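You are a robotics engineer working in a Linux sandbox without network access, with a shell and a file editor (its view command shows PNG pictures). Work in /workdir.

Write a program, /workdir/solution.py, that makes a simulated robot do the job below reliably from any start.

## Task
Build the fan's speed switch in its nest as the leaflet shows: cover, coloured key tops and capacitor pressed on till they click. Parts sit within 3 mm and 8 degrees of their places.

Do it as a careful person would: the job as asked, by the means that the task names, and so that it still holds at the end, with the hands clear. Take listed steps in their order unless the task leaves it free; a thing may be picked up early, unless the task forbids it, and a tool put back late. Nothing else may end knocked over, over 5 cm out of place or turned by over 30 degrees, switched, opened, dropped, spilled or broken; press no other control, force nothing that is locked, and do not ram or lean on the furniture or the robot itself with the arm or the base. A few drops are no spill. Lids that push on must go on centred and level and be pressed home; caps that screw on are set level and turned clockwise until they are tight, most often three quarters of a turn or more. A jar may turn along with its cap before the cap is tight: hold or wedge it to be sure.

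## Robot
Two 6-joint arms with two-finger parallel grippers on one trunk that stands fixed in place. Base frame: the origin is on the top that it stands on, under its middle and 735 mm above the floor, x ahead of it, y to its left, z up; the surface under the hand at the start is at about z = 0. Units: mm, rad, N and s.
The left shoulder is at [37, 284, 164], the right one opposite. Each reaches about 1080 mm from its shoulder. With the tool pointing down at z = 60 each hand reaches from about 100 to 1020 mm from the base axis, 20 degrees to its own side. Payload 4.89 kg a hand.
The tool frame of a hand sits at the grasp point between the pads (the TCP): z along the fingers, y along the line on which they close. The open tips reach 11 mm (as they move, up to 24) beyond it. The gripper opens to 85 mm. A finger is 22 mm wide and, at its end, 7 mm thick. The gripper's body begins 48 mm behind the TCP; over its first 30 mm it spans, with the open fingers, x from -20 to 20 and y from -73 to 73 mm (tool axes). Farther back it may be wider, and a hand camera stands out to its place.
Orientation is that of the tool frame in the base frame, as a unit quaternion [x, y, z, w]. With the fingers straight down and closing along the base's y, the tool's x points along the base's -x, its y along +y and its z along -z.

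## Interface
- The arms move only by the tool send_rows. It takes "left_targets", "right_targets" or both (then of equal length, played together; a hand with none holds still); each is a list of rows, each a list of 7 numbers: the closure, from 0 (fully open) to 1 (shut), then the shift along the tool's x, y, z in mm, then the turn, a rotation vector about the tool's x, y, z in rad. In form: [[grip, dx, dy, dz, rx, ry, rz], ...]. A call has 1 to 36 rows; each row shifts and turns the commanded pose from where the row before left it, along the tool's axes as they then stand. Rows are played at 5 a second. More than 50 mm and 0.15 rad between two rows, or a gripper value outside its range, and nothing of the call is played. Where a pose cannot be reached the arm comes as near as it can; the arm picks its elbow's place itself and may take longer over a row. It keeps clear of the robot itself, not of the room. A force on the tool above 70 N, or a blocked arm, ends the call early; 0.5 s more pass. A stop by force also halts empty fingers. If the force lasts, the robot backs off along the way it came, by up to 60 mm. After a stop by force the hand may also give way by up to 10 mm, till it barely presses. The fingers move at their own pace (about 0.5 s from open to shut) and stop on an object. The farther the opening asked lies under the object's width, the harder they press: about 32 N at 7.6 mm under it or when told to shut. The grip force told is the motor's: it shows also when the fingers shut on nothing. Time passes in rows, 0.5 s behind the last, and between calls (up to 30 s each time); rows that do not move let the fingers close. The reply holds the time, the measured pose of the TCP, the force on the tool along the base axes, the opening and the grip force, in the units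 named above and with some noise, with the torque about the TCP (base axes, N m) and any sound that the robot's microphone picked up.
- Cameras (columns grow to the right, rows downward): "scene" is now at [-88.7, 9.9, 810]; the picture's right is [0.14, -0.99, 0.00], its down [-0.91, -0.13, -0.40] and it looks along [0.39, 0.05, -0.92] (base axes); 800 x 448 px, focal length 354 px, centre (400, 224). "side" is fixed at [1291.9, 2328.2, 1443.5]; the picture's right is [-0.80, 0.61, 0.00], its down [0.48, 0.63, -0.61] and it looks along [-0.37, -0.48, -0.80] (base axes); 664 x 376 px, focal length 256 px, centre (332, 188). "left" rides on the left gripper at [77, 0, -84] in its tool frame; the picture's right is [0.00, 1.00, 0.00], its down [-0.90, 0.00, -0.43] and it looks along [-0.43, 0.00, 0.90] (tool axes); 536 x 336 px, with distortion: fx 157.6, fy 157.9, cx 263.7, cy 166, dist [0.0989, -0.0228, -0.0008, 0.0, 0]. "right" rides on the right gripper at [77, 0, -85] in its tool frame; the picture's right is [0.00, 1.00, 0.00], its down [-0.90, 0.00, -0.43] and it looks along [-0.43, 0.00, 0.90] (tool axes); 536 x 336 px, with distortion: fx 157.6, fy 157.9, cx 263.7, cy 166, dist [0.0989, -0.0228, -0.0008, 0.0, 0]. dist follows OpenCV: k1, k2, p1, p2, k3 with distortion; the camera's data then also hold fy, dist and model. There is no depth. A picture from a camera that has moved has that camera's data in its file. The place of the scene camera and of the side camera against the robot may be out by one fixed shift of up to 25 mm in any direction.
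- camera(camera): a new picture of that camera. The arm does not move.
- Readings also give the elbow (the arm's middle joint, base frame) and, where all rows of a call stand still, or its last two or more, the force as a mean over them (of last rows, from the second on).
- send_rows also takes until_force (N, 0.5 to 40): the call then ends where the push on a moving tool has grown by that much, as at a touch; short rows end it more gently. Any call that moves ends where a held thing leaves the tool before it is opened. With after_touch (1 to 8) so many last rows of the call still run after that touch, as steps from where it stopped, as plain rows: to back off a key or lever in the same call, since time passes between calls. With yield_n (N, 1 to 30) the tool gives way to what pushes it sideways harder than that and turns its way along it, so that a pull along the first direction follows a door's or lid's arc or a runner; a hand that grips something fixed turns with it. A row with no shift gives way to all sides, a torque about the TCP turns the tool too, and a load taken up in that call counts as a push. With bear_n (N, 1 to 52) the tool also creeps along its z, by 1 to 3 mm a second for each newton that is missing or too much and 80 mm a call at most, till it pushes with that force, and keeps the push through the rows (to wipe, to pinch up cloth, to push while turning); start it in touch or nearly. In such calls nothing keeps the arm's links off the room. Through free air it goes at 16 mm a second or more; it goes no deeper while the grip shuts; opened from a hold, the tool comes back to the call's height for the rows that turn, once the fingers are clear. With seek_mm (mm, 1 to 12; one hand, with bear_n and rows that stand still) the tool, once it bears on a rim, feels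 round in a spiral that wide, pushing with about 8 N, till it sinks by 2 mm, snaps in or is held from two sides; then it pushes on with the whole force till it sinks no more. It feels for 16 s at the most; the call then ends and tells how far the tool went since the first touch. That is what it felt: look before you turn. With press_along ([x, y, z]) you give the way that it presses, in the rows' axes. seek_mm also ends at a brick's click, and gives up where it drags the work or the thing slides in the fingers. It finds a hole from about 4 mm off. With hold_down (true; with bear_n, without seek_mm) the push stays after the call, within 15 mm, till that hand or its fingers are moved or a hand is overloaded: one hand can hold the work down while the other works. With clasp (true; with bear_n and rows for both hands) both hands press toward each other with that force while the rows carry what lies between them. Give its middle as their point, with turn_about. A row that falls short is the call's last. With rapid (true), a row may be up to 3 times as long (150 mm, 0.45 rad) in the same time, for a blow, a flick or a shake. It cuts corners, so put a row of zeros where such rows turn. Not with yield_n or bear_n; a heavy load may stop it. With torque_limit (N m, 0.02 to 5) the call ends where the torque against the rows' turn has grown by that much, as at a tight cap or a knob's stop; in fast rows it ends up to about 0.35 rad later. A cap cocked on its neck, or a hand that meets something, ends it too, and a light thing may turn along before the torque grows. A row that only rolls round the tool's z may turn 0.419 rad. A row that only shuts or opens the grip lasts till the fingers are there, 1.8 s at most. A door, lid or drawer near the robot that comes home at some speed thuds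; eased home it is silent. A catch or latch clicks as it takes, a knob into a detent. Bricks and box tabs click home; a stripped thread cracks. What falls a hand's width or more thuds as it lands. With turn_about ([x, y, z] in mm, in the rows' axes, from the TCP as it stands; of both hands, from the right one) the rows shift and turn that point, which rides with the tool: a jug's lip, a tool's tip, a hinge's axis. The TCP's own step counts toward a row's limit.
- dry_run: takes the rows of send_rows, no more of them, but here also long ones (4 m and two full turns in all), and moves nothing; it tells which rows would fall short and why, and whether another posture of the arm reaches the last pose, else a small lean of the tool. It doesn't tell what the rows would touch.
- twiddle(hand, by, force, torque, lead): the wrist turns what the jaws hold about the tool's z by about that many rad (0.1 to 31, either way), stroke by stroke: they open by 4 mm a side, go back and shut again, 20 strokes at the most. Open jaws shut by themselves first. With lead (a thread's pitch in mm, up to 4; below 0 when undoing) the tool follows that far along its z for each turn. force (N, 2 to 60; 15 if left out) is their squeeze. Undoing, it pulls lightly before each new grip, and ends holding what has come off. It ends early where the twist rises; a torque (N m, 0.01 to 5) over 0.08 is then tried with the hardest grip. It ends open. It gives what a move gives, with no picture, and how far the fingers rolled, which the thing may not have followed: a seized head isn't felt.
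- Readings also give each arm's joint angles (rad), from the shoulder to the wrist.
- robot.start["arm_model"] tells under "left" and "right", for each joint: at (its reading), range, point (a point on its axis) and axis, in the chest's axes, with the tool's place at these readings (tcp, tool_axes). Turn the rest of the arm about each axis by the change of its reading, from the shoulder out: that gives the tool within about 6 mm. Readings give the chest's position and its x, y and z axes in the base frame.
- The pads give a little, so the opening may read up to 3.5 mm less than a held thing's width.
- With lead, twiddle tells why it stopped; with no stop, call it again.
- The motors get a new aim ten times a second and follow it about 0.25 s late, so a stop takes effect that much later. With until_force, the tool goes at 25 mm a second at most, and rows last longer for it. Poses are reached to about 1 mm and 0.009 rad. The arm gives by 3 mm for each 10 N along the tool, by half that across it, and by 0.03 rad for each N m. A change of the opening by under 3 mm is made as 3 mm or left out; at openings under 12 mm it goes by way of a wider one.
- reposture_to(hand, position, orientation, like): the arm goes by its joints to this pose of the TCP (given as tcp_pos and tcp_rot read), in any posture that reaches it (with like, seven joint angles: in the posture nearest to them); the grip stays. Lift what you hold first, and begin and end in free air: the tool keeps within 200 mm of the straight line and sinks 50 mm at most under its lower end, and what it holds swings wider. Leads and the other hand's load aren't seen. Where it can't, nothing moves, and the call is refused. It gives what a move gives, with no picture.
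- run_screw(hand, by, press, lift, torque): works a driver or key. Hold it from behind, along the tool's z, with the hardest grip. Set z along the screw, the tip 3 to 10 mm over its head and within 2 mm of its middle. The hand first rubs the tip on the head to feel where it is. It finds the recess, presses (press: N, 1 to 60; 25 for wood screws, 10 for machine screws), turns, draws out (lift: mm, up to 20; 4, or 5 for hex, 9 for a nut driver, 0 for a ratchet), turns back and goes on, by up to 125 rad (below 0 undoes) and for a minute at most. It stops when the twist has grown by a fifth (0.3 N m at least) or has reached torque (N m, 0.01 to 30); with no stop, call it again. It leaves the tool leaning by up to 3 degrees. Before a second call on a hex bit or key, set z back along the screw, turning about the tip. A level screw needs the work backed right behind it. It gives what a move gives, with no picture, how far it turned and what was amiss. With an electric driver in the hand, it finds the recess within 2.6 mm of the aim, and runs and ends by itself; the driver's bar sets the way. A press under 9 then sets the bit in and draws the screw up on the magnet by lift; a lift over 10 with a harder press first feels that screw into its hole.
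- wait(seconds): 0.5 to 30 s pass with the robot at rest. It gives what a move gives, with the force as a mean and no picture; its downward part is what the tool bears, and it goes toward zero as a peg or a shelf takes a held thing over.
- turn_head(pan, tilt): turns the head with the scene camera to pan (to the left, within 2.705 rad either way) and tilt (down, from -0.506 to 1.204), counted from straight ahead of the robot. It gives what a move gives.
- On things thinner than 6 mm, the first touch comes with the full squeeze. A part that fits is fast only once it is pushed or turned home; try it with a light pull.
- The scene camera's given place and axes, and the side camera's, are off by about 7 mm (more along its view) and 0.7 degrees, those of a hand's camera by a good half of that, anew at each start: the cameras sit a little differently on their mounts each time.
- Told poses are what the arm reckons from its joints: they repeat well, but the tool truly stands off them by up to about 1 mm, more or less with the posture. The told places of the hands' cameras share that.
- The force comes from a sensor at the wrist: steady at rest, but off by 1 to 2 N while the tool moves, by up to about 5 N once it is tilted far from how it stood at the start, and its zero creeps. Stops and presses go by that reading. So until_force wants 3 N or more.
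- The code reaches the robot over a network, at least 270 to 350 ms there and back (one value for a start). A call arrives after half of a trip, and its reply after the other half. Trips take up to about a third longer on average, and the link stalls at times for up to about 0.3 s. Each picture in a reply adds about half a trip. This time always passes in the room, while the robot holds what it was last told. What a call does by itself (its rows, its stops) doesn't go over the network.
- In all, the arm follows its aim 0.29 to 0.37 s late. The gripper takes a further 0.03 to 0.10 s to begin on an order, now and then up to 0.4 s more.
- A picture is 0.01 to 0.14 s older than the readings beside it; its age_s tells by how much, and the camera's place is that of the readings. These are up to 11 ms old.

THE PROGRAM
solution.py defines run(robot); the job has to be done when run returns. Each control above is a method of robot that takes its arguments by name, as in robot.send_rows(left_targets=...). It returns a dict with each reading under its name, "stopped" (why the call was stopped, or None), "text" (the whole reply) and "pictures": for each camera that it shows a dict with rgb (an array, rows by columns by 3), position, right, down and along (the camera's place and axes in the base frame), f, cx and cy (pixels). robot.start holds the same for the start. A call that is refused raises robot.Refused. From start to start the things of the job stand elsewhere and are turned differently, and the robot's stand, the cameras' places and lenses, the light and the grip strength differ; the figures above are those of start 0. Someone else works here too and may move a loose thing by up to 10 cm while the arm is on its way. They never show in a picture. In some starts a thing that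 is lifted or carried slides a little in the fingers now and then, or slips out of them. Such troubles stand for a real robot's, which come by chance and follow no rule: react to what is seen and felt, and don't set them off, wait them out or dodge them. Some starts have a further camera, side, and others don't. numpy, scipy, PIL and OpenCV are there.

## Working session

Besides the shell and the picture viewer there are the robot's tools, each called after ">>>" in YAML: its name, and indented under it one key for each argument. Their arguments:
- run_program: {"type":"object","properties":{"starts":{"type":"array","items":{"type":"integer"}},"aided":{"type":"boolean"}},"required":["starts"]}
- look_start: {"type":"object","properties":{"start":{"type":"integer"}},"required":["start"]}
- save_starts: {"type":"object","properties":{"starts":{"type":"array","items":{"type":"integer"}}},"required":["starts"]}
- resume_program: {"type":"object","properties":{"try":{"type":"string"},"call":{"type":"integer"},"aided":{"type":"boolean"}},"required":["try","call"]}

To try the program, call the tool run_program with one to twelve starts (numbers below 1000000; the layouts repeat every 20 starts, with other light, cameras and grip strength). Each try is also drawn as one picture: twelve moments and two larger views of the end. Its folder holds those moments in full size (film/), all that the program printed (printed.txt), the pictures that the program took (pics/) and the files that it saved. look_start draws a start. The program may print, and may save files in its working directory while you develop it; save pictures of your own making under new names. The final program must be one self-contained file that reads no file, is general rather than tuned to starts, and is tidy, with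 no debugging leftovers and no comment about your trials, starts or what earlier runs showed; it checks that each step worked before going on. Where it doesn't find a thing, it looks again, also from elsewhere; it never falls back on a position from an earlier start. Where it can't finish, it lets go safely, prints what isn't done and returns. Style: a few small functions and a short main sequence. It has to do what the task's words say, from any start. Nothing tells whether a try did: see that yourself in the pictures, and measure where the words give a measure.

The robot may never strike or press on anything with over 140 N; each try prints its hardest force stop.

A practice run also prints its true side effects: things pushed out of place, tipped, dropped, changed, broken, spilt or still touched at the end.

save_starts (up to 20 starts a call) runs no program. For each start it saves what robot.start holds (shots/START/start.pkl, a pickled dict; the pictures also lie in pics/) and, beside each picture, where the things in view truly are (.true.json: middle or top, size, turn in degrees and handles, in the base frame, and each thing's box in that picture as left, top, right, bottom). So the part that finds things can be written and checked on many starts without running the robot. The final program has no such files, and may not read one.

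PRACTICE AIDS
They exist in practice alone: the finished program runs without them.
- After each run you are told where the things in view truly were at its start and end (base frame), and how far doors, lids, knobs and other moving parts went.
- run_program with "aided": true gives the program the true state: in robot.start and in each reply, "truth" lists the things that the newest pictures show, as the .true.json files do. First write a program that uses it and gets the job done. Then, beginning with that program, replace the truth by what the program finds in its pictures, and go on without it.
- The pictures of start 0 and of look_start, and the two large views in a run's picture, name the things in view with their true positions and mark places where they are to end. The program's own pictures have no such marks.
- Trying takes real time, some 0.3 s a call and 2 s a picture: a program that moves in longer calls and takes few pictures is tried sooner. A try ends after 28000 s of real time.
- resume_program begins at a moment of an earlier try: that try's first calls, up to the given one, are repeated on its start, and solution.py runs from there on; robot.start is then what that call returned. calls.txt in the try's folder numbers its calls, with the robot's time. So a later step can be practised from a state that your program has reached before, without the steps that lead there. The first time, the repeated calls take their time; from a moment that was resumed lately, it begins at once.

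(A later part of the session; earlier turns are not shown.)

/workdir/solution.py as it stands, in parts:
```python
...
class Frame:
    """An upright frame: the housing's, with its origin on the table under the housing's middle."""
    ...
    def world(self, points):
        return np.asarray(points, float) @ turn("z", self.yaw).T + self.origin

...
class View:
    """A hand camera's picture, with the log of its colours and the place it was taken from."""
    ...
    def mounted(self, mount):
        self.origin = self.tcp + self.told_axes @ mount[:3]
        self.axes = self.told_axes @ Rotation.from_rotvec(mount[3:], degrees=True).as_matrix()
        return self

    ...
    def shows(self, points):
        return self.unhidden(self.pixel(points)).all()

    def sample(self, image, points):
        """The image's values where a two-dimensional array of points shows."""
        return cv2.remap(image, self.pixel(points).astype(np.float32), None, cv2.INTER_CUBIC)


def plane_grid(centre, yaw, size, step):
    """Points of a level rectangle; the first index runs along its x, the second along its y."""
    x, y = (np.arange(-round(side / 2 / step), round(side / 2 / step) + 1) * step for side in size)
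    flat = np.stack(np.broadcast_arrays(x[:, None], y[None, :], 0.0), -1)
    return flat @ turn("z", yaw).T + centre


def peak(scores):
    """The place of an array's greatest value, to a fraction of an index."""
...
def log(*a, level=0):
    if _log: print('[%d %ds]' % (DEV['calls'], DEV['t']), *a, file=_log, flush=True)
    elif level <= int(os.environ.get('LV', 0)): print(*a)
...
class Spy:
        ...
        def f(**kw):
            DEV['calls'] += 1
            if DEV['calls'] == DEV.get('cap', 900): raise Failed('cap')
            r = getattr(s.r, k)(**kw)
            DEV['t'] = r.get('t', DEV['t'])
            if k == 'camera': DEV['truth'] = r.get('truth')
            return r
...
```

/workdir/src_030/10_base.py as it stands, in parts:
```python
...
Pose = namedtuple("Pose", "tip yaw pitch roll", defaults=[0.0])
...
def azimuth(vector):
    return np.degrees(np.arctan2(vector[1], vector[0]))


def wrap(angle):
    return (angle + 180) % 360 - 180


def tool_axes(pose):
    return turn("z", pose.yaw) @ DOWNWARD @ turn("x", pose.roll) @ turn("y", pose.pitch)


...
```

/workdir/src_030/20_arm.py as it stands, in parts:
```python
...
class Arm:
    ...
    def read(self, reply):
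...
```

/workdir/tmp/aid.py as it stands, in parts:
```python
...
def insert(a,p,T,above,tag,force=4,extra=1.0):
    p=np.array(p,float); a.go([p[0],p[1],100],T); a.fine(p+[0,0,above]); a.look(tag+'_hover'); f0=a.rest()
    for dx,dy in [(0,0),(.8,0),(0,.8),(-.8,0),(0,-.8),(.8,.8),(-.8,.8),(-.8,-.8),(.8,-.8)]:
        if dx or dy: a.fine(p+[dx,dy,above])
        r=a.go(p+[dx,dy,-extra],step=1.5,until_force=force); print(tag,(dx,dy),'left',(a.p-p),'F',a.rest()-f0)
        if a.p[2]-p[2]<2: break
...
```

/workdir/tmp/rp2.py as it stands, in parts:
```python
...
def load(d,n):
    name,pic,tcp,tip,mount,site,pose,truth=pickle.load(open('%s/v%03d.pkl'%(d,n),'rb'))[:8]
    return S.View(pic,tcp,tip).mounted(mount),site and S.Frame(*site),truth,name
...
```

```bash
cd /workdir; grep -n "survey" runs/030_start212/log.txt | cut -c1-900; awk '/\[121 204s\]/,/\[136 236s\] latch/' runs/030_start212/log.txt | cut -c1-250
```

```text
63:[106 134s] survey [('cover', 0, 448, -387), ('yellow', 0, 483, -283), ('red ke', 0, 496, -200), ('green ', 0, 363, -294), ('contac', 0, 375, 140), ('plunge', 0, 199, -385), ('plunge', 0, 202, -232), ('plunge', 0, 286, -411), ('capaci', 90, 509, 203), ('plunge', 0, 279, -197), ('white ', 0, 445, -150), ('latch ', 0, 430, 140), ('spring', 0, 227, 244), ('spring', 0, 291, 122), ('spring', 0, 276, 172), ('spring', 0, 278, 288), ('plunge', 0, 201, -381)]
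[121 204s]     down [0. 0.] left [ 0.1  0.2 -0.3] F [ 0.7 -0.3  0.2]
[121 204s]   seated [ 0.1  0.2 -0.3] click False
[127 213s]     view 36
[130 215s]     view 37
[130 215s]     seed [501.7 184.7] n 2 [('yellow', 90, -0.19), ('yellow', 0, -0.26)] [495.8 181.3  21.3] 290 d 0.12 L -0.56
[130 215s]     seed [509.4 204.4] n 2 [('capaci', 90, 0.88), ('capaci', 180, 0.82), ('plunge', 102, 0.81)] [507.4 201.7  19.8] 125 d 0.60 L -0.19
[130 215s]     seed [431.7 152.3] n 2 [('latch ', 0, 1.05), ('latch ', 7, 0.75), ('latch ', 9, 0.66)] [426.8 140.6  18.8] 1 d 0.39 L -0.35
[130 215s]     seed [434.3 162.8] n 2 [('latch ', 0, 1.01), ('latch ', 9, 0.67), ('latch ', 7, 0.66)] [426.8 140.6  18.8] 1 d 0.02 L -0.35
[130 215s]     seed [430.5 170.2] n 2 [('latch ', 0, 1.01), ('latch ', 9, 0.69), ('latch ', 7, 0.66)] [426.8 140.6  18.8] 1 d 0.02 L -0.35
[130 215s]     seed [434.6 161.4] n 2 [('latch ', 0, 1.02), ('latch ', 9, 0.68), ('latch ', 7, 0.66)] [426.8 140.6  18.8] 1 d 0.02 L -0.35
[130 215s]     seed [434.7 161.5] n 2 [('latch ', 0, 1.01), ('latch ', 9, 0.68), ('latch ', 7, 0.66)] [426.8 140.6  18.8] 1 d 0.02 L -0.35
[130 215s] latch bar Rest(tilt=0, axis='y', perch=0) [426.8 140.6  18.8] 0.7 l 1.05 ERR [-2.2  0.6 -0.2] tilt 0
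[133 234s]     view 38
[136 236s]     view 39
[136 236s]     seed [502.9 185.7] n 2 [('yellow', 90, -0.15), ('yellow', 0, -0.25)] [496.  181.6  21.3] 106 d 0.13 L -0.54
[136 236s]     seed [509.7 204.6] n 2 [('capaci', 90, 0.89), ('capaci', 180, 0.83), ('plunge', 102, 0.81)] [508.  202.1  19.8] 125 d 0.61 L -0.19
[136 236s]     seed [432.4 152.8] n 2 [('latch ', 0, 1.05), ('latch ', 7, 0.75), ('spring', 90, 0.66)] [426.8 140.6  18.8] 1 d 0.29 L -0.37
[136 236s]     seed [434.6 162.9] n 2 [('latch ', 0, 1.03), ('latch ', 7, 0.7), ('latch ', 9, 0.66)] [426.8 140.6  18.8] 1 d 0.01 L -0.37
[136 236s]     seed [430.6 164.1] n 2 [('latch ', 0, 1.03), ('latch ', 7, 0.7), ('latch ', 9, 0.67)] [426.8 140.6  18.8] 1 d 0.01 L -0.37
[136 236s]     seed [434.9 162.2] n 2 [('latch ', 0, 1.03), ('latch ', 7, 0.7), ('latch ', 9, 0.66)] [426.8 140.6  18.8] 1 d 0.01 L -0.37
[136 236s]     seed [435.1 162.7] n 2 [('latch ', 0, 1.03), ('latch ', 7, 0.7), ('latch ', 9, 0.65)] [426.8 140.6  18.8] 1 d 0.01 L -0.37
[136 236s]     seed [437.3 181. ] n 2 [('latch ', 0, 1.03), ('latch ', 9, 0.73), ('latch ', 7, 0.69)] [426.8 140.6  18.8] 1 d 0.01 L -0.37
[136 236s] latch bar Rest(tilt=0, axis='y', perch=0) [426.8 140.6  18.8] 0.7 l 1.05 ERR [-2.2  0.6 -0.2] tilt 0
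```

```bash
cd /workdir; sed -n 199,246p runs/030_start203/log.txt | cut -c1-200; grep "site" runs/030_start203/log.txt; grep END runs/030_start203/log.txt
```

```text
[402 657s] cover Rest(tilt=0, axis='y', perch=0) [ 385.2 -220.    24.9] 0.2 l 0.98 ERR [ 0.2  0.  -0.1] tilt 0
[407 673s]   gripped right [ 385.2 -220.    24.1] yaw 90 pitch 0 gap 49.9 open 64 F [ 0.6 -0.5  0. ]
[409 675s]     view 71
[409 675s]   in hand v71 off [-0.  -0.7  0.3] yaw -89.0 tilt 0 gap 49.9
[411 680s]     down [0. 0.] left [ 0.6 -0.  23.4] F [-0.2  0.   1.7]
[413 682s]     probe [308.5   1.   57.5] F [-0.5  0.   3. ] T [ 3. -6. -1.]
[415 685s]     probe [309.5   1.1  57.2] F [-0.1 -0.6  3.5] T [18. -6.  0.]
[417 688s]     probe [308.3   1.2  57.4] F [0.1 0.  4.3] T [ 6. -3.  1.]
[419 691s]     probe [307.3   0.6  57.3] F [-0.2 -0.5  3.6] T [ 6. -6. -2.]
[421 694s]     probe [310.3   0.6  57.4] F [-1.2  0.2  4.3] T [-23.  11.  -6.]
[423 697s]     probe [308.5   1.9  57.1] F [-0.3 -0.3  2.9] T [4. 1. 2.]
[425 700s]     probe [308.8   0.2  57.1] F [ 0.1 -0.8  3. ] T [11.  1. -2.]
[427 703s]     probe [308.9   1.4  56.9] F [-0.1 -0.3  2.9] T [ 6. -2.  1.]
[429 706s]     probe [307.9  -0.4  57.3] F [0.1 0.4 3.5] T [-10.  -4.  -3.]
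[431 709s]     probe [307.8   1.3  57.5] F [0.1 0.2 3. ] T [-8. -1. -3.]
[433 712s]     probe [309.6  -0.5  57.2] F [-0.1 -0.6  2.7] T [ 5. -2. -1.]
[435 715s]     probe [311.2   0.5  57.1] F [-0.9  0.3  4.3] T [-24.   6.  -4.]
[437 718s]     probe [306.1   0.8  57.4] F [-0.2  0.   3.8] T [-3. -5. -1.]
[441 724s]   set aside True [ 239.8 -200.4   24. ] yaw 51 pitch 0 at [-0.4 -0.3  0.4] gap 49.9
[447 731s]     view 72
[450 733s]     view 73
[450 733s]     seed [ 232.7 -215.9] n 2 [('cover', 0, 0.97), ('cover', 180, 0.9), ('cover', -90, 0.85)] [ 239.3 -201.1   24.9] 321 d 0.91 L 0.03
[450 733s]     seed [ 318.  -260.7] n 2 [('green ', 0, 0.97), ('green ', 90, 0.92)] [ 316.6 -260.    18.1] 0 d 0.87 L -0.15
[450 733s] cover Rest(tilt=0, axis='y', perch=0) [ 239.3 -201.1   24.9] 320.6 l 0.97 ERR [ 0.3 -0.1 -0.1] tilt 0
[455 746s]   gripped right [ 239.3 -201.1   24.1] yaw 51 pitch 0 gap 49.9 open 64 F [0.6 0.1 0.4]
[457 749s]     view 74
[457 749s]   in hand v74 off [ 0.2 -1.   1.3] yaw -89.0 tilt 0 gap 49.9
[459 753s]     down [0. 0.] left [ 0.4  0.2 23.4] F [-0.3  0.1  0.3]
[461 756s]     probe [309.    0.8  57.6] F [-0.4 -0.9  3.1] T [12. -7. -2.]
[463 758s]     probe [310.    0.5  57.5] F [-0.6 -0.3  3.1] T [-15.  10.  -4.]
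[465 761s]     probe [308.1   1.2  57.8] F [-0.1 -0.3  3.5] T [ 7. -5.  1.]
[467 764s]     probe [307.    1.3  57.7] F [0.  0.3 2.7] T [ 4. -8. -2.]
[469 767s]     probe [310.6   0.6  57.3] F [-0.2 -0.5  3.1] T [-15.  15.  -4.]
[471 770s]     probe [308.9   0.1  57.8] F [0.2 0.2 3.6] T [ 8. -6. -3.]
[473 773s]     probe [309.8  -0.1  57.6] F [-0.3 -0.9  3. ] T [18. -8. -2.]
[475 776s]     probe [307.6   0.1  57.7] F [ 0.  -0.2  1.7] T [11. -5. -1.]
[477 779s]     probe [305.7   0.5  57.7] F [-0.2  0.4  2.6] T [ 9. -7.  0.]
[479 782s]     probe [311.9   1.1  57.8] F [-0.1 -1.   2.6] T [11. 11.  1.]
[481 785s]     probe [308.9   1.7  57.8] F [-0.3 -1.4  2.6] T [22. -5. -2.]
[483 788s]     probe [308.    1.9  57.8] F [-0.4 -0.8  2.7] T [11. -4. -1.]
[485 790s]     probe [310.2   1.6  58.1] F [ 0.  -1.   2.9] T [13.  2. -2.]
[489 797s]   set aside True [ 239.9 -200.4   24.5] yaw 51 pitch 0 at [-0.6  0.3 -0.2] gap 49.9
[495 803s]     view 75
[498 806s]     view 76
[498 806s]     seed [ 232.  -215.9] n 2 [('cover', 0, 0.97), ('cover', 180, 0.9), ('cover', -90, 0.86)] [ 238.9 -200.7   24.9] 321 d 0.91 L 0.02
[498 806s]     seed [ 317.6 -260.6] n 2 [('green ', 0, 0.97), ('green ', 90, 0.93)] [ 316.4 -259.9   18.1] 0 d 0.86 L -0.16
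[498 806s] cover Rest(tilt=0, axis='y', perch=0) [ 238.9 -200.7   24.9] 320.9 l 0.97 ERR [-0.1  0.3 -0.1] tilt 0
[503 819s]   gripped right [ 238.9 -200.7   24.1] yaw 51 pitch 0 gap 49.9 open 64 F [ 0.3 -0.1  0.2]
[39 48s] right site [308.7   0.8  -0.4] 0.91 mount [-1.9 -1.9  1.2 -0.5 -0.1 -0. ]
[75 97s] left site [309.9  -0.5  -0.3] -0.04 mount [-1.4 -0.3  9.3 -0.2 -0.5 -0.7]
[884 1398s]   END latbar [15  2 24] constr [-14   2  24] keyspr [  0 -34  29] keyplu [ 0 37 48] keyspr [  1 -10  29] keyplu [  1 -10  48] keyspr [ 0 13 29] keyplu [ 0 13 48] keyspr [ 0 37 29] keyplu [  1 -34  48] keytop [ 94 -50  19] keytop [141 -32  19] keytop [  31 -376   19] keytop [   6 -260   19] swicov [ -71 -201   25] runcap [ 14 393  20] tilt 90
```

```bash
cd /workdir; for d in runs/0{21,22,24,29,30}_*; do echo -n "$(basename $d) "; grep " site " $d/log.txt | sed 's/.*site \[\(.*\)\] \(.*\) mount.*/\1 y \2/' | tr '\n' '|'; echo; done | awk '{$1=$1};1' | column -t | cut -c1-130; cat tmp/cal2.py | head -50
```

```text
import sys, pickle, re, glob, numpy as np, time
sys.path.insert(0,'/workdir')
import solution as S
from solution import *
from multiprocessing import Pool
def load(run, n):
    arm, pic, tcp, tip, mount, site, pose, truth = pickle.load(open(f'{run}/v{n:03d}.pkl','rb'))
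    return arm, View(pic,tcp,tip).mounted(mount), mount, site
def one(run):
    out=[]
    txt=open(run+'/log.txt').read()
    old=re.findall(r'(\w+) site \[(.*?)\] (\S+) mount \[(.*?)\]',txt)
    groups={}
    for n in range(1,30):
        try: l=load(run,n)
        except FileNotFoundError: break
        if l[3] is None: groups.setdefault(l[0],[]).append(l)
    res=[]
    for (name,o,yaw,m) in old:
        L=groups[name][-11:]
        views=[l[1] for l in L]; mount=L[0][2]
        sc, site = spot_housing(views[0], np.array([340,0]))
        o=np.array(o.split(),float); site.origin[2]=o[2]
        info=[]; S.log=lambda *a,**k: info.append(a)
        t=time.time(); r=calibrate(views,site,mount); t=time.time()-t
        if r is None: out.append('%s FAIL %s'%(name,info[-1][1:])); continue
        res.append(r[1].origin)
        out.append('%s d%s n%d max%.1f m%s'%(name[0],(r[1].origin-o)[:2],info[-1][1],np.sort(info[-1][2])[info[-1][1]-1],(r[0]-mount)[:3]))
    return run[-12:]+' '+' | '.join(out)+(' LR %s'%(res[0]-res[1]) if len(res)==2 else '')
with Pool(4) as p:
    for l in p.imap(one,sorted(glob.glob('runs/02[124]_*'))): print(l)bash: column: command not found
```

```bash
cd /workdir; for d in runs/0{21,22,24,30}_*; do echo -n "$(basename $d | sed 's/_start/:/') "; grep " site " $d/log.txt | sed 's/.*site \[\(.*\)\] \(.*\) mount.*/\2/' | tr '\n' ' '; echo -n " | "; done | fold -w 200; echo; python3 - <<'E'
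import pickle
t=pickle.load(open('runs/030_start203/v071.pkl','rb'))[-1]
for x in t:
    if 'housing' in x['name'] or 'board' in x['name'] or 'cover' in x['name']: print(x)
E
```

```text
021:100 0.21 -0.25  | 021:101 -0.15 0.05  | 021:102 -0.15 -0.1  | 021:103 0.02 -0.21  | 021:104 -0.03 -0.08  | 021:106 0.11 0.3  | 021:107 0.04 -0.09  | 021:109 -0.04 0.14  | 021:110 -0.12 0.52  | 021
:112 -0.01 0.08  | 021:114 -0.05 -0.09  | 021:115 -0.16 -0.1  | 022:105 0.12 -0.05  | 022:108 -0.07 -0.5  | 022:111 0.1 -0.12  | 022:113 0.08 -0.13  | 022:117 -0.14 -0.3  | 022:122 0.02 -0.11  | 022:1
23 -0.04 -0.08  | 022:124 0.14 -0.11  | 022:126 0.0 0.12  | 022:130 -0.09 -0.01  | 022:134 0.01 -0.06  | 022:135 0.05 -0.14  | 024:118 -0.11 -0.06  | 024:119 -0.09 -0.07  | 024:120 0.06 0.02  | 024:12
7 0.06 0.15  | 024:128 0.03 -0.27  | 024:129 -0.16 0.07  | 024:142 -0.01 -0.06  | 024:143 -0.01 0.06  | 024:144 0.07 -0.02  | 024:146 -0.2 -0.17  | 024:155 0.16 -0.12  | 024:162 0.25 0.13  | 030:201 -
0.19 -0.16  | 030:202 0.16 -0.02  | 030:203 0.91 -0.04  | 030:204 -0.07 -0.05  | 030:206 0.04 0.04  | 030:207 0.02 -0.06  | 030:209 -0.15 0.15  | 030:210 0.04 -0.01  | 030:212 -0.05 0.67  | 030:215 0.
13 0.19  | 030:216 -0.0 0.07  | 030:222 0.08 -0.17  | 
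{'name': 'switch cover', 'centre': [309.0, 0.0, 72.0], 'size': [112.0, 50.0, 26.0], 'yaw': -89.0, 'tilt': 0, 'foot_top_z': [59.0, 86.0]}
```

```bash
cd /workdir; cat > tmp/cal3.py <<'E'
import sys, pickle, re, glob, numpy as np, time
sys.path.insert(0,'/workdir')
import solution as S
from solution import *
def load(run, n):
    arm, pic, tcp, tip, mount, site, pose, truth = pickle.load(open(f'{run}/v{n:03d}.pkl','rb'))
    return arm, View(pic,tcp,tip).mounted(mount), mount, site
def get(run):
    groups={}; fin={}
    for n in range(1,36):
        try: l=load(run,n)
        except FileNotFoundError: break
        if l[3] is None: groups.setdefault(l[0],[]).append(l[1])
        else: fin.setdefault(l[0],(l[2],l[3]))
    return {a:([v.mounted(fin[a][0]) for v in groups[a][-11:]], fin[a][0], Frame(*fin[a][1])) for a in groups if a in fin}
if __name__=='__main__':
  for run,a in (('runs/030_start203','right'),('runs/030_start212','left'),('runs/021_start110','left'),('runs/022_start108','left')):
    views,mount,site=get(run)[a]
    yaws=np.arange(-3,3.01,.25); out=[]; ims=[]
    for view in views:
        sh=np.zeros(len(yaws))
        for i,yaw in enumerate(yaws):
            grid = plane_grid(site.world([0, 0, 20]), yaw, (100, 80), 0.25)
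            if view.shows(grid[::100, ::80]):
                sh[i]=np.sum(np.diff(view.sample(view.log[..., 1], grid).mean(1))**2)
        out.append('%.2f(%.2f,%d)'%(yaws[0]+.25*peak(sh)[0], sh.max(), (sh>0).sum()) if sh.max() else '-')
        grid = plane_grid(site.world([0, 0, 20]), 0, (110, 130), 0.5)
        ims.append(np.clip(np.exp(view.sample(view.log, grid))-8,0,255).astype(np.uint8))
    print(run,a,round(site.yaw,2),out)
    if '203' in run: cv2.imwrite('tmp/o.png', np.vstack([np.hstack(ims[:6]),np.hstack(ims[5:11])])[...,::-1])
E
python3 tmp/cal3.py
```

```text
runs/030_start203 right 0.91 ['-0.15(0.07,25)', '0.11(0.06,25)', '0.27(0.12,25)', '0.12(0.33,16)', '0.15(1.34,25)', '-', '0.08(0.19,25)', '0.02(0.07,25)', '-', '-', '0.08(0.08,25)']
runs/030_start212 left 0.67 ['0.25(0.05,25)', '-0.57(0.03,25)', '-0.25(0.07,25)', '-0.29(0.13,19)', '-0.20(0.67,25)', '-', '-0.11(0.09,25)', '-0.17(0.05,25)', '-', '-', '-0.21(0.04,25)']
runs/021_start110 left 0.52 ['-0.24(0.07,25)', '-0.36(0.06,25)', '-0.20(0.16,25)', '-0.27(0.26,17)', '-0.07(1.38,25)', '-', '0.50(0.16,1)', '-0.20(0.08,25)', '-', '-', '-0.01(0.06,25)']
runs/022_start108 left -0.5 ['-0.23(0.07,25)', '-0.75(0.07,25)', '-0.26(0.15,25)', '-', '-0.57(1.44,25)', '-', '-', '-', '-', '-', '-0.29(0.07,25)']
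```

View /workdir/tmp/o.png

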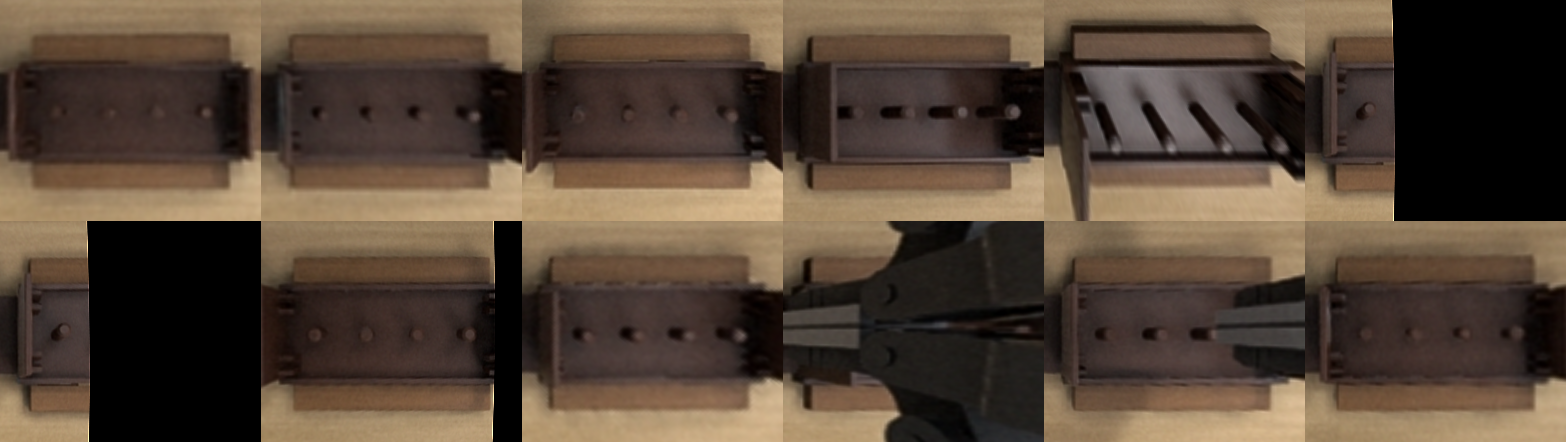

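```bash
cd /workdir; cat > tmp/cal4.py <<'E'
import sys; sys.path.insert(0,'/workdir/tmp')
from cal3 import *
from multiprocessing import Pool
def one(run):
    res=[]
    for a,(views,mount,site) in get(run).items():
        yaws=np.arange(-3,3.01,.25); per=[]
        for view in views:
            grids=[plane_grid(site.world([0, 0, 20]), yaw, (100, 80), 0.25) for yaw in yaws]
            if all(view.shows(g[::100, ::80]) for g in grids):
                sh=np.array([np.sum(np.diff(view.sample(view.log[..., 1], g).mean(1))**2) for g in grids])
                per.append(sh)
        per=np.array(per)
        pk=lambda s: yaws[0]+.25*peak(s)[0]
        # orientation error of in-hand views
        res.append((run[-12:],a,site.yaw,pk(per.sum(0)),np.median([pk(s) for s in per]),pk((per/per.max(1,keepdims=True)).sum(0)),pk(np.log(per).sum(0)),len(per)))
    return res
if __name__=='__main__':
  with Pool(4) as p: R=[r for r in p.map(one,sorted(glob.glob('runs/0[23][0124]_*'))) if len(r)==2]
  A=np.array([[x[2:] for x in r] for r in R])
  np.set_printoptions(precision=2)
  print(A.shape); print('single rms',np.sqrt((A**2).mean((0,1))),'max',abs(A).max((0,1)),'mean L,R',A.mean(0), 'min n', A[...,-1].min())
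  M=A.mean(1); print('both rms',np.sqrt((M**2).mean(0)),'max',abs(M).max(0))
E
python3 tmp/cal4.py; cat > tmp/ori.py <<'E'
import sys; sys.path.insert(0,'/workdir/tmp')
from cal3 import *
np.set_printoptions(precision=2)
for run in sorted(glob.glob('runs/030_*')):
    txt=open(run+'/log.txt').read(); out=[]
    first=None
    for n in map(int,re.findall(r'in hand v(\d+)',txt)):
        arm, pic, tcp, tip, mount, site, pose, truth = pickle.load(open(f'{run}/v{n:03d}.pkl','rb'))
        v=View(pic,tcp,tip); pose=Pose(*pose)
        rel=tool_axes(pose).T@v.told_axes
        z=tip-tcp; z/=np.linalg.norm(z)
        # camera right axis is nominally the tool's y
        out.append(wrap(azimuth(v.told_axes[:,0])-azimuth(tool_axes(pose)[:,1])))
    print(run[-3:],np.array(out[:16]))
E
python3 tmp/ori.py
```

```text
(48, 2, 6)
single rms [0.18 0.13 0.11 0.11 0.11 6.82] max [0.91 0.51 0.32 0.37 0.37 8.  ] mean L,R [[ 0.02 -0.   -0.02 -0.02 -0.02  6.85]
 [-0.02 -0.05 -0.07 -0.06 -0.06  6.69]] min n 5.0
both rms [0.13 0.1  0.09 0.09 0.09 6.79] max [0.43 0.29 0.26 0.23 0.23 8.  ]
201 [-0.17 -0.15 -0.08 -0.14  0.05 -0.09 -0.13 -0.    0.17  0.21 -0.03 -0.42  0.03  0.06 -0.21 -0.48]
202 [ 0.08  0.04  0.08  0.25  0.32  0.04  0.   -0.22 -0.01  0.05 -0.09  0.09  0.22  0.32  0.3  -0.04]
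203 [-0.27 -0.31 -0.23 -0.2  -0.12 -0.15 -0.25  0.02  0.07  0.11 -0.41 -0.31 -0.12 -0.13 -0.36 -0.24]
204 [-0.21 -0.1  -0.02  0.2   0.02  0.01 -0.02 -0.04  0.17  0.28 -0.13  0.11 -0.11  0.11  0.1   0.04]
206 [-0.1   0.44  0.36  0.58  0.56  0.13  0.38  0.36  0.49  0.69  0.24  0.29 -0.    0.19 -0.02  0.49]
207 [ 0.06  0.1   0.1   0.07  0.32  0.18  0.15 -0.12  0.1   0.05 -0.3   0.08 -0.01 -0.11 -0.14 -0.09]
209 [-0.06 -0.08 -0.07  0.02  0.33 -0.08 -0.28 -0.   -0.01 -0.12 -0.04 -0.38 -0.24 -0.19 -0.24 -0.39]
210 [ 0.31 -0.01  0.25  0.12 -0.05  0.09  0.13  0.08  0.1   0.06 -0.15  0.04  0.17  0.24  0.11  0.12]
212 [0.02]
215 [ 0.02  0.1   0.04 -0.19 -0.14 -0.06 -0.35 -0.34 -0.03 -0.15 -0.21 -0.29 -0.22 -0.27 -0.13 -0.35]
216 [-0.17  0.03  0.02  0.18  0.12  0.14 -0.07 -0.17  0.09 -0.02 -0.33 -0.22  0.11 -0.11 -0.16  0.1 ]
222 [-0.17 -0.11  0.2  -0.17 -0.13  0.14  0.18  0.17  0.    0.22  0.36  0.14  0.15  0.36  0.22  0.26]
```

```bash
cd /workdir; cat > tmp/cov.py <<'E'
import re,glob,sys
for run in sorted(glob.glob('runs/0[23][024]_*')):
    L=open(run+'/log.txt').read().split('\n')
    try: i=next(k for k,l in enumerate(L) if '] cover Rest' in l or re.search(r'\] cover \d',l))
    except StopIteration: continue
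    j=next((k for k,l in enumerate(L) if k>i and '] red key' in l),len(L))
    s=''
    for l in L[i:j]:
        if 'probe' in l: s+='.'
        elif ' down ' in l:
            m=re.search(r'down \[(.*?)\] left \[(.*?)\]',l); a=m[1].split(); s+='(%s,%s|%s)'%(a[0],a[1],m[2].split()[-1])
        elif 'in hand' in l: s+=' H[%s]'%re.search(r'yaw (\S+)',l)[1]
    print(run[5:8],run[-3:],s[:150])
E
python3 tmp/cov.py; grep -h "commanded" runs/030_start203/log.txt | head -2;  grep -h -m3 "commanded" runs/030_start203/*.txt | cut -c1-400 | head
```

```text
030 201  H[-90.0](0.,0.|23.3).(0.,0.|1.)
030 202  H[-90.0](0.,0.|23.4)...........(0.,-0.9|1.3)
030 203  H[-89.0](0.,0.|23.4)............. H[-89.0](0.,0.|23.4)............. H[-89.0](0.,0.|23.3)............. H[-89.0](0.,0.|23.3)............. H[-90.0](0.,0
030 204  H[-90.0](0.,0.|1.3)
030 206  H[-90.0](0.,0.|23.2)......(0.,-0.9|1.1)
030 207  H[-90.0](0.,0.|23.6).(0.,0.|1.7)
030 209  H[-90.0](0.,0.|28.6).(0.,0.|28.4).(0.,0.|6.5)
030 210  H[-90.0](0.,0.|23.5).(0.,0.|1.5)
030 215  H[-90.0](0.,0.|23.5).(0.,0.|1.2)
030 216  H[-90.0](0.,0.|23.5).(0.,0.|1.3)
030 222  H[-90.0](0.,0.|23.4)............. H[-90.0](0.,0.|23.7).............(-2.7,0.|23.7)............(0.,0.|23.4)............. H[-90.0](0.,0.|23.6)..(0.9,0.|
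```

```bash
cd /workdir; for r in 222 202 209; do echo == $r; grep " site " runs/030_start$r/log.txt; awk '/\] cover Rest/{f=1} /\] red key/{f=0} f' runs/030_start$r/log.txt | grep -v "seed\|  view" | sed 's/^\[[0-9]* [0-9]*s\] *//' | cut -c1-110 | head -$([ $r = 222 ] && echo 75 || echo 20); done; tail -5 runs/030_start222/calls.txt | cut -c1-300
```

```text
== 222
[39 51s] right site [309.9   0.1  -0.3] 0.08 mount [ 1.6 -1.2  6.1 -0.1  0.2 -0.3]
[75 103s] left site [309.8  -0.2  -0.2] -0.17 mount [-2.8 -5.7 -0.4 -0.   0.5  0.2]
cover Rest(tilt=0, axis='y', perch=0) [ 346.  -255.3   25. ] -0.7 l 0.98 ERR [ 0.  -0.3 -0. ] tilt 0
gripped right [ 346.  -255.3   24.2] yaw 89 pitch 0 gap 49.9 open 58 F [ 0.  -0.2  0. ]
in hand v83 off [-0.5  0.4  0.5] yaw -90.0 tilt 0 gap 49.9
down [0. 0.] left [ 0.  -0.1 23.4] F [ 0.  -0.3  1.2]
probe [309.7   0.1  57. ] F [-0.2 -0.6  2.1] T [17. -5. -2.]
probe [310.7  -0.2  57.2] F [-1.   0.   3.2] T [-16.  -2.  -2.]
probe [309.8   0.1  56.9] F [0.2 0.9 2.6] T [ 10. -13.   0.]
probe [308.2  -0.2  57.3] F [ 0.4 -0.3  3.2] T [-13.  -9.   1.]
probe [312.    0.3  57.5] F [-0.5 -0.3  3.9] T [-9.  8. -2.]
probe [310.   -0.6  57.1] F [-0.5 -0.5  2.8] T [11. -5.  0.]
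probe [310.8  -0.9  57. ] F [-0.1  0.1  2.5] T [-17.   4.   0.]
probe [309.   -0.7  57.2] F [-0.7 -0.4  3.4] T [ 3. -8. -2.]
probe [306.8   0.   57.3] F [ 0.  -0.5  3.7] T [ 0. -4. -1.]
probe [312.2   0.4  57.1] F [-0.6 -0.9  4.7] T [-4. 12.  0.]
probe [310.2   1.5  57.3] F [-0.2 -0.3  2.4] T [15. -7.  2.]
probe [309.3   1.6  57.2] F [-0.3 -0.4  2.7] T [ 2. -9. -1.]
probe [311.1   0.6  56.6] F [-0.4  1.3  2.8] T [-30.   5.  -2.]
set aside True [ 388.9 -280.4   24. ] yaw 23 pitch 0 at [1.3 0.3 0.1] gap 49.9
cover Rest(tilt=0, axis='y', perch=0) [ 390.  -280.3   25. ] 293.4 l 0.96 ERR [ 0.  -0.3 -0. ] tilt 0
gripped right [ 390.  -280.3   24.2] yaw 23 pitch 0 gap 49.9 open 64 F [-0.5  0.1  3.2]
in hand v86 off [0.4 0.7 0.6] yaw -90.0 tilt 0 gap 49.9
down [0. 0.] left [ 0.1  0.4 23.7] F [-0.3  0.4  1.2]
probe [309.9   0.6  57.7] F [-0.3  0.   2.8] T [  7. -17.  -2.]
probe [310.8   0.7  57.4] F [-0.8  0.1  2.5] T [-13.   0.  -4.]
probe [309.6   0.6  57.8] F [-0.2  0.   2. ] T [15. -6.  0.]
probe [308.6   0.7  58. ] F [-0.6  0.2  3.3] T [  3. -14.  -1.]
probe [311.4   0.7  57.8] F [-0.7  0.1  2. ] T [ 1. -7. -1.]
probe [309.6   1.6  57.7] F [-0.5  0.2  2.5] T [ 3. -9.  1.]
probe [309.5  -0.8  57.8] F [ 0.  -0.3  2.1] T [11.  0.  0.]
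probe [310.7   1.5  57.7] F [-0.3  0.9  1.5] T [-21.  -1.   1.]
probe [308.9  -0.6  57.8] F [-0.6  0.4  2.4] T [-10. -10.  -1.]
probe [308.4   1.3  57.8] F [-0.6  0.2  2.3] T [ -2. -11.  -2.]
probe [311.   -0.4  57.7] F [-0.2  0.4  1.9] T [-13.  -2.  -2.]
probe [312.8   0.4  57.8] F [-0.1  0.5  2.5] T [-6. -3.  1.]
probe [307.6  -0.1  58. ] F [-0.4  0.   1.4] T [ 1. -9.  0.]
down [-2.7  0. ] left [-2.3 -0.5 23.7] F [-0.7  0.4  0.9]
probe [306.5   1.3  58. ] F [-0.3  0.8  3.8] T [-13. -10.  -3.]
probe [307.8   0.1  57.9] F [-0.8  0.9  4.5] T [-10. -10.  -2.]
probe [306.6   0.9  57.8] F [-0.3 -0.7  3.7] T [ 1. -8. -1.]
probe [305.6   0.4  58.1] F [-0.4 -0.7  3. ] T [ -1. -14.  -3.]
probe [308.8   0.2  57.9] F [-0.4 -0.3  3.7] T [ -6. -13.  -5.]
probe [306.6   0.8  57.7] F [0.1 0.5 2.8] T [-13. -13.   0.]
probe [308.   -1.1  58. ] F [-0.3  0.3  3.3] T [-7. -8.  0.]
probe [308.5   0.7  57.7] F [-0.2  0.2  3.4] T [-5. -7. -2.]
probe [306.5  -0.8  58. ] F [-0.5  0.2  4.1] T [ -8. -12.  -3.]
probe [306.4   1.1  57.8] F [-0.8 -0.4  2.4] T [  3. -15.  -2.]
probe [308.3  -0.5  58. ] F [-0.6  0.1  2.4] T [-7. -8. -2.]
probe [310.    0.9  57.7] F [-0.9 -0.2  1.3] T [ 10. -16.   0.]
down [0. 0.] left [ 0.2  0.4 23.4] F [-0.1  0.1  1.1]
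probe [310.    0.8  57.4] F [-0.5 -0.7  3.2] T [ 15. -10.  -2.]
probe [310.9  -0.1  57.5] F [-0.6  0.3  3.1] T [-14.   3.  -2.]
probe [308.9   0.1  57.7] F [-1.2  0.5  4.5] T [ -6. -19.   2.]
probe [308.1   1.   57.6] F [-0.8 -0.8  4.6] T [  1. -14.  -5.]
probe [312.3   0.3  57.7] F [-1.   0.   3.9] T [-3.  6. -2.]
probe [309.9  -0.5  57.4] F [-0.7 -0.6  2.9] T [ 15. -15.   0.]
probe [311.   -0.7  57.5] F [-0.8 -0.7  2.3] T [-7. -2. -2.]
probe [308.8  -0.7  57.8] F [-1.3  0.5  3. ] T [ -8. -20.  -1.]
probe [307.7   0.3  57.6] F [-0.7 -0.2  2.9] T [  2. -16.  -2.]
probe [312.7   0.7  57.6] F [-0.7 -0.3  2.9] T [-3. -1.  2.]
probe [309.4   1.6  57.7] F [-0.3 -0.3  3.4] T [-3. -1. -1.]
probe [309.4   1.5  57.5] F [-1.8  0.1  4.7] T [ -6. -20.   2.]
probe [310.9   1.   57.5] F [-1.   0.5  3.8] T [-21.  -4.  -2.]
set aside True [ 389.3 -280.3   24.5] yaw 23 pitch 0 at [ 1.3  0.2 -0.1] gap 49.9
cover Rest(tilt=0, axis='y', perch=0) [ 390.  -280.1   25. ] 293.2 l 0.96 ERR [-1.  -0.1 -0. ] tilt 0
gripped right [ 390.  -280.1   24.2] yaw 23 pitch 0 gap 49.9 open 64 F [-0.6 -0.2  2.1]
in hand v89 off [-0.7  0.4  1.6] yaw -90.0 tilt 0 gap 49.9
down [0. 0.] left [-0.4 -0.3 23.6] F [ 0.  -0.1  0.6]
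probe [309.4   0.3  58.2] F [-0.2  0.4  3. ] T [ 2. -2.  1.]
probe [310.3   0.4  56.9] F [ 0.  -0.2  0.7] T [2. 2. 0.]
down [0.9 0. ] left [0.9 0.  1.2] F [0.3 0.1 1.1]
press [310.8   0.4  36. ] [ 0.  -0.5  3.7] False
press [310.8   0.5  35.9] [-1.1 -1.5  8.4] False
press [310.9   0.5  35.9] [-2.  -2.3 11.5] False
press [311.    0.6  35.8] [-2.6 -3.1 16.4] False
press [311.    0.6  35.7] [-3.7 -3.9 19.1] False
== 202
[39 47s] right site [309.8  -0.1  -0.8] 0.16 mount [ 2.7 -1.6  0.3  0.1  0.5  0.1]
[75 96s] left site [310.1  -0.1  -0.4] -0.02 mount [-4.3  0.3  9.2 -0.4 -0.   0.1]
cover Rest(tilt=0, axis='y', perch=0) [ 345.8 -255.4   24.5] -0.5 l 0.98 ERR [-0.2 -0.4 -0.5] tilt 0
gripped right [ 345.8 -255.4   23.7] yaw 89 pitch 0 gap 50.2 open 58 F [0.3 0.  0.6]
in hand v87 off [0.4 0.4 0.7] yaw -90.0 tilt 0 gap 50.2
down [0. 0.] left [-0.  -0.5 23.4] F [-0.1  1.   1.2]
probe [309.7   0.3  57.1] F [-0.1 -0.3  2.6] T [-13. -10.   0.]
probe [310.4  -0.1  57.4] F [ 0.6 -0.9  3.3] T [18. 17.  2.]
probe [308.5  -0.5  57.7] F [ 0.  -0.4  2.6] T [ 7. -3. -3.]
probe [307.4   0.1  57.4] F [-0.9 -1.3  3.2] T [ 14. -18.   1.]
probe [311.7   0.4  57.5] F [-0.1 -0.4  3.9] T [-2. 12. -1.]
probe [310.2   1.2  57.2] F [-0.1 -0.8  2.7] T [20. 10.  3.]
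probe [309.2   0.9  57.1] F [-0.7  0.2  3.3] T [-20.  -7.  -5.]
probe [311.2   0.   57.6] F [-1.2 -0.9  4.3] T [3. 9. 0.]
probe [307.7  -0.3  57.5] F [-0.8 -0.8  3.9] T [  3. -12.  -2.]
probe [312.4   0.   57.5] F [-0.8 -1.1  3.9] T [-4. 11.  0.]
probe [310.1  -1.   55.8] F [-0.2 -0.2 -0.2] T [ 0. -3.  0.]
down [ 0.  -0.9] left [ 0.6 -0.5  1.3] F [ 0.2 -0.4  0.4]
press [310.4  -0.5  35.3] [-0.1  0.2  2.7] False
press [310.1  -0.4  35.2] [ 0.8 -0.9  7.7] False
press [310.2  -0.3  35.1] [-2.   0.7 10.2] False
press [310.5  -0.2  35. ] [ 0.2 -2.1 15.1] False
== 209
[39 49s] right site [360.8 -49.9  -0.3] -0.15 mount [  4.3  -0.7 -10.9   0.1   0.1   0.3]
[75 98s] left site [359.6 -50.1  -0.7] 0.15 mount [ 0.8 -0.4  4.4  0.2 -0.   0. ]
cover Rest(tilt=0, axis='y', perch=0) [ 423.5 -349.5   25. ] 12.6 l 0.98 ERR [ 0.5 -0.5 -0. ] tilt 0
gripped right [ 423.5 -349.5   24.2] yaw 103 pitch 0 gap 50.0 open 64 F [0.5 0.4 0.8]
in hand v69 off [-0.5 -0.1 -4.6] yaw -90.0 tilt 1 gap 50.0
down [0. 0.] left [ 1.1  0.9 28.6] F [-0.5  0.3 -0.4]
probe [361.4 -50.3  63.1] F [-0.3 -0.7  1.1] T [1. 4. 2.]
down [0. 0.] left [ 0.8  0.3 28.4] F [ 0.1 -0.5 -1.4]
probe [360.2 -50.7  61.3] F [-0.7  0.7 -1.7] T [-18.  -9.   0.]
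down [0. 0.] left [-0.4 -0.1  6.5] F [ 0.   0.5 -0.2]
press [360.5 -50.3  40.9] [0.4 0.4 1.8] False
press [360.6 -50.3  40.7] [-0.8 -0.3  7. ] False
press [360.9 -50.2  40.7] [-0.9 -0.6 10.2] False
press [360.9 -50.1  40.6] [ 0.2  0.1 12.4] False
press [360.9 -50.   40.5] [-0.3 -0.7 17.1] False
press [360.9 -49.8  40.4] [-0.9 -1.1 20.1] False
press [360.7 -50.3  39.3] [-2.7 -2.4 22.8] True
seated [-0.   0.1  4.9] click True
804 1318.5 s send_rows
805 1322.5 s send_rows
806 1322.9 s camera
807 1326.5 s send_rows
808 1327.7 s send_rows
```

```bash
cd /workdir; grep -rh "commanded" runs/0[012]*/log.txt runs/0[01]*/printed.txt 2>/dev/null | sed 's/^.*>> //' | cut -c1-420 | sed 's/[0-9.]\+/N/g' | sort | uniq -c | sort -rn | head -5; ls runs/030_start222 | grep -v "^v" ; grep -n "as much as was asked" -r runs/0*/printed.txt | head -2 | cut -c1-600
```

```text
     14 ['the right forearm leant on something, up to N N', 'stopped in row N (right hand): the arm was blocked (forearm on something outside); the commanded pose is now the measured one'] gap N tip [ N -N   N]
     13 ['stopped in row N (right hand): the force on the tool passed its limit at N N (the readings are from after the stop); the commanded pose is now the measured one'] gap N tip [ N -N   N]
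     10 ["stopped in row N (right hand): the force on the tool changed by as much as was asked; the commanded pose now lies on the row's line, as far along as the tool got"]
     10 ["stopped in row N (left hand): the force on the tool changed by as much as was asked; the commanded pose now lies on the row's line, as far along as the tool got"]
      7 ['stopped in row N (left hand): the held thing left the tool; the commanded pose is now the measured one'] gap N tip [N  N  N]
calls.txt
film
film.png
log.txt
pics
printed.txt
solution.py
runs/005_start0/printed.txt:1:   >> ["stopped in row 22 (right hand): the force on the tool changed by as much as was asked; the commanded pose now lies on the row's line, as far along as the tool got"]
runs/005_start0/printed.txt:2:85 85.3 [240.2 -58.8  22.9] [-0.3 -0.2  0.1] stopped in row 22 (right hand): the force on the tool changed by as much as was asked; the commanded pose now lies on the row's line, as far along as the tool got
```

```bash
cd /workdir; K=0 W=130 ./lg runs/030_start206 | grep -v "no reach\|survey\|END\| site \|agreeing\|in hand\| down \| press " | sed 's/Rest(tilt=\(-\?[0-9]*\), axis=.\(.\)., perch=\([0-9]*\))/\2\1+\3/' | grep -v "gripped\|seated" | head -70
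```

```text
[113 173s] contact strip y0+0 [324.7 140.4  18.4] 0.0 l 1.11 ERR [-0.3  0.4 -0.6] tilt 0
[118 189s]     >> ['stopped in row 4 (left hand): the held thing left the tool; the commanded pose is now the measured one'] gap 0
[119 190s]   DROPPED at [314.4  78.3  69. ]
[137 222s] contact strip y0+0 [324.7 140.4  18.4] 0.0 l 1.12 ERR [-0.3  0.4 -0.6] tilt 0
[154 263s] latch bar y0+0 [379.7 140.4  18.4] 0.0 l 0.93 ERR [-0.3  0.4 -0.6] tilt 0
[159 278s]     >> ['stopped in row 4 (left hand): the held thing left the tool; the commanded pose is now the measured one'] gap 0
[160 279s]   DROPPED at [361.2  77.8  69. ]
[178 312s] latch bar y0+0 [379.7 140.4  18.4] 0.0 l 0.89 ERR [-5.3  0.4 -1.6] tilt 90
[186 340s]   set aside True [207.8  31.9  18.1] yaw -39 pitch 30 at [-0.5  0.2 -0.8] gap 13.9
[232 421s] latch bar y90+0 [207.3  31.1  12.4] 51.6 l 0.93 ERR [-0.7  0.1 -0.6] tilt 90
[243 447s]   handover 13.9 18.0 [ 0.1 -0.4  0.5] [0.7 7.8 6.9] [-1.2  1.1  0.1] [2.  0.8 0.8]
[250 460s]   set aside True [ 279.6 -245.7   16.1] yaw 38 pitch 22 at [ 0.6 -1.1  0.1] gap 13.6
[259 469s] latch bar y90+0 [ 299.7 -232.    12.4] 126.8 l 0.86 ERR [-0.3  0.  -0.6] tilt 90
[271 497s]     >> ['stopped in row 1 (right hand): the held thing left the tool; the commanded pose is now the measured one'] gap 
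[271 497s]   handover 13.6 1.9 [-1.1  0.7  1.1] [ 0.9  0.9 -0.6] [-0.8  0.2  0. ] [1.4 1.1 0. ]
   ...(1) [280 514s]     probe [324.6 -49.5  51.7] F [ 0.5  0.4 -0.1] T [3. 9. 1.]
   ...(1) [283 521s]     probe [324.5 -49.7  35.5] F [ 0.7 -0.1  0.2] T [ 4.  0. -3.]
[293 537s] spring y0+0 [234.7 117.6  23.4] 0.0 l 0.98 ERR [-0.3  0.6 -0.6] tilt 0
   ...(1) [308 563s]     probe [309.8 -12.6  46. ] F [0.7 0.  0.7] T [-3. 12.  0.]
[318 576s] spring y0+0 [197.2 198.4  23.4] 0.0 l 0.98 ERR [ 0.2  0.4 -0.6] tilt 0
   ...(1) [333 602s]     probe [309.9 -37.3  45. ] F [-0.1  0.7 -0.2] T [-14.  -3.  -1.]
[343 616s] spring y0+0 [139.4 174.8  11.4] 0.0 l 0.96 ERR [-0.6  0.8 -0.6] tilt 0
[365 654s] spring y0+0 [199.6 309.7  23.4] 0.0 l 0.98 ERR [-0.4  0.7 -0.6] tilt 0
[373 669s]   set aside True [209.5 -48.7  16.1] yaw -72 pitch 15 at [ 1.3  0.  -1.4] gap 10.5
[382 677s] spring y0+0 [211.8 -49.6  23.4] 0.0 l 0.97 ERR [ 0.8  0.4 -0.6] tilt 0
[404 717s] plunger y0+0 [ 140.4 -191.2   16.4] 0.0 l 0.95 ERR [-0.6 -0.2 -0.6] tilt 0
   ...(1) [419 745s]     probe [309.5 -14.   55.1] F [ 0.6 -0.2 -0.3] T [0. 8. 2.]
[429 760s] plunger y0+0 [ 135.9 -297.1   16.4] 0.0 l 0.96 ERR [-0.1 -0.1 -0.6] tilt 0
[438 776s]   set aside True [207.7 -55.   30.3] yaw 68 pitch 30 at [-0.4  0.1 -0.1] gap 9.9
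[447 786s] plunger y0+0 [209.5 -49.1  28.4] 0.0 l 0.98 ERR [ 0.5  0.9 -0.6] tilt 0
[470 824s] plunger y0+0 [ 231.7 -367.8   28.4] 0.0 l 0.98 ERR [-0.3  0.2 -0.6] tilt 0
[479 844s]   set aside True [209.4 -50.6  15.3] yaw 68 pitch 15 at [-1.4 -0.4 -0.6] gap 15.2
[488 854s] plunger y0+0 [209.  -50.2  28.4] 0.0 l 0.98 ERR [-0.  -0.2 -0.6] tilt 0
   ...(1) [504 882s]     probe [309.3 -62.3  56. ] F [-0.1 -0.3 -0.4] T [2. 1. 1.]
[514 898s] plunger y0+0 [ 170.5 -375.7   28.4] 0.0 l 0.98 ERR [-0.5  0.3 -0.6] tilt 0
[523 915s]   set aside True [206.6 -57.5  20.8] yaw 68 pitch 45 at [-1.1  0.  -0.7] gap 15.2
[532 924s] plunger y0+0 [208.7 -49.9  28.4] 0.0 l 0.98 ERR [-0.3  0.1 -0.6] tilt 0
[555 964s] cover y0+0 [ 385.5 -339.8   24.7] 200.2 l 0.98 ERR [ 0.5  0.2 -0.3] tilt 0
[561 981s]     >> ['stopped in row 5 (right hand): the held thing left the tool; the commanded pose is now the measured one'] gap 
[562 982s]   DROPPED at [ 377.7 -307.8   90.9]
[580 1009s] cover y0+0 [ 386.2 -336.8   24.7] 203.6 l 0.98 ERR [ 0.2  0.2 -0.3] tilt 0
   ...(6) [601 1052s]     probe [310.2 -50.8  56.8] F [ 0.7  0.4 -0.3] T [-8.  9. -3.]
[619 1077s] red key top y0+0 [ 395.8 -175.2   17.9] 0.0 l 0.98 ERR [-0.2 -0.2 -1.1] tilt 0
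[644 1118s] white key top y0+0 [416.8  -5.6  17.9] 0.0 l 0.98 ERR [-0.2  0.4 -1.1] tilt 0
[669 1158s] yellow key top y0+0 [ 327.  -424.3   17.9] 0.0 l 0.98 ERR [ 0.  -0.3 -1.1] tilt 0
[694 1199s] green key top y0+0 [ 290.7 -436.1   17.9] 0.0 l 0.98 ERR [-0.3 -0.1 -1.1] tilt 0
[709 1216s]   set aside True [403.6 -50.9  15.5] yaw 47 pitch 15 at [ 0.2 -0.1 -0.7] gap 19.2
[718 1226s] green key top y0+0 [405.1 -49.3  17.9] 0.0 l 0.97 ERR [ 0.1 -0.3 -1.1] tilt 0
[744 1268s] capacitor x90+0 [397.4 242.3  19.4] 238.4 l 0.94 ERR [-2.6  1.3 -0.6] tilt 90
[753 1286s]   set aside True [209.6  30.2  13.1] yaw -129 pitch 0 at [ 0.5 -0.9 -0. ] gap 36.0
[762 1297s] capacitor x90+0 [211.1  29.9  19.4] 140.7 l 0.95 ERR [ 2.1  2.9 -0.6] tilt 90
   ...(1) [773 1321s]     probe [ 309.7 -135.2   40.8] F [-0.7  2.4 10.1] T [ 18. -10.  -9.]
```

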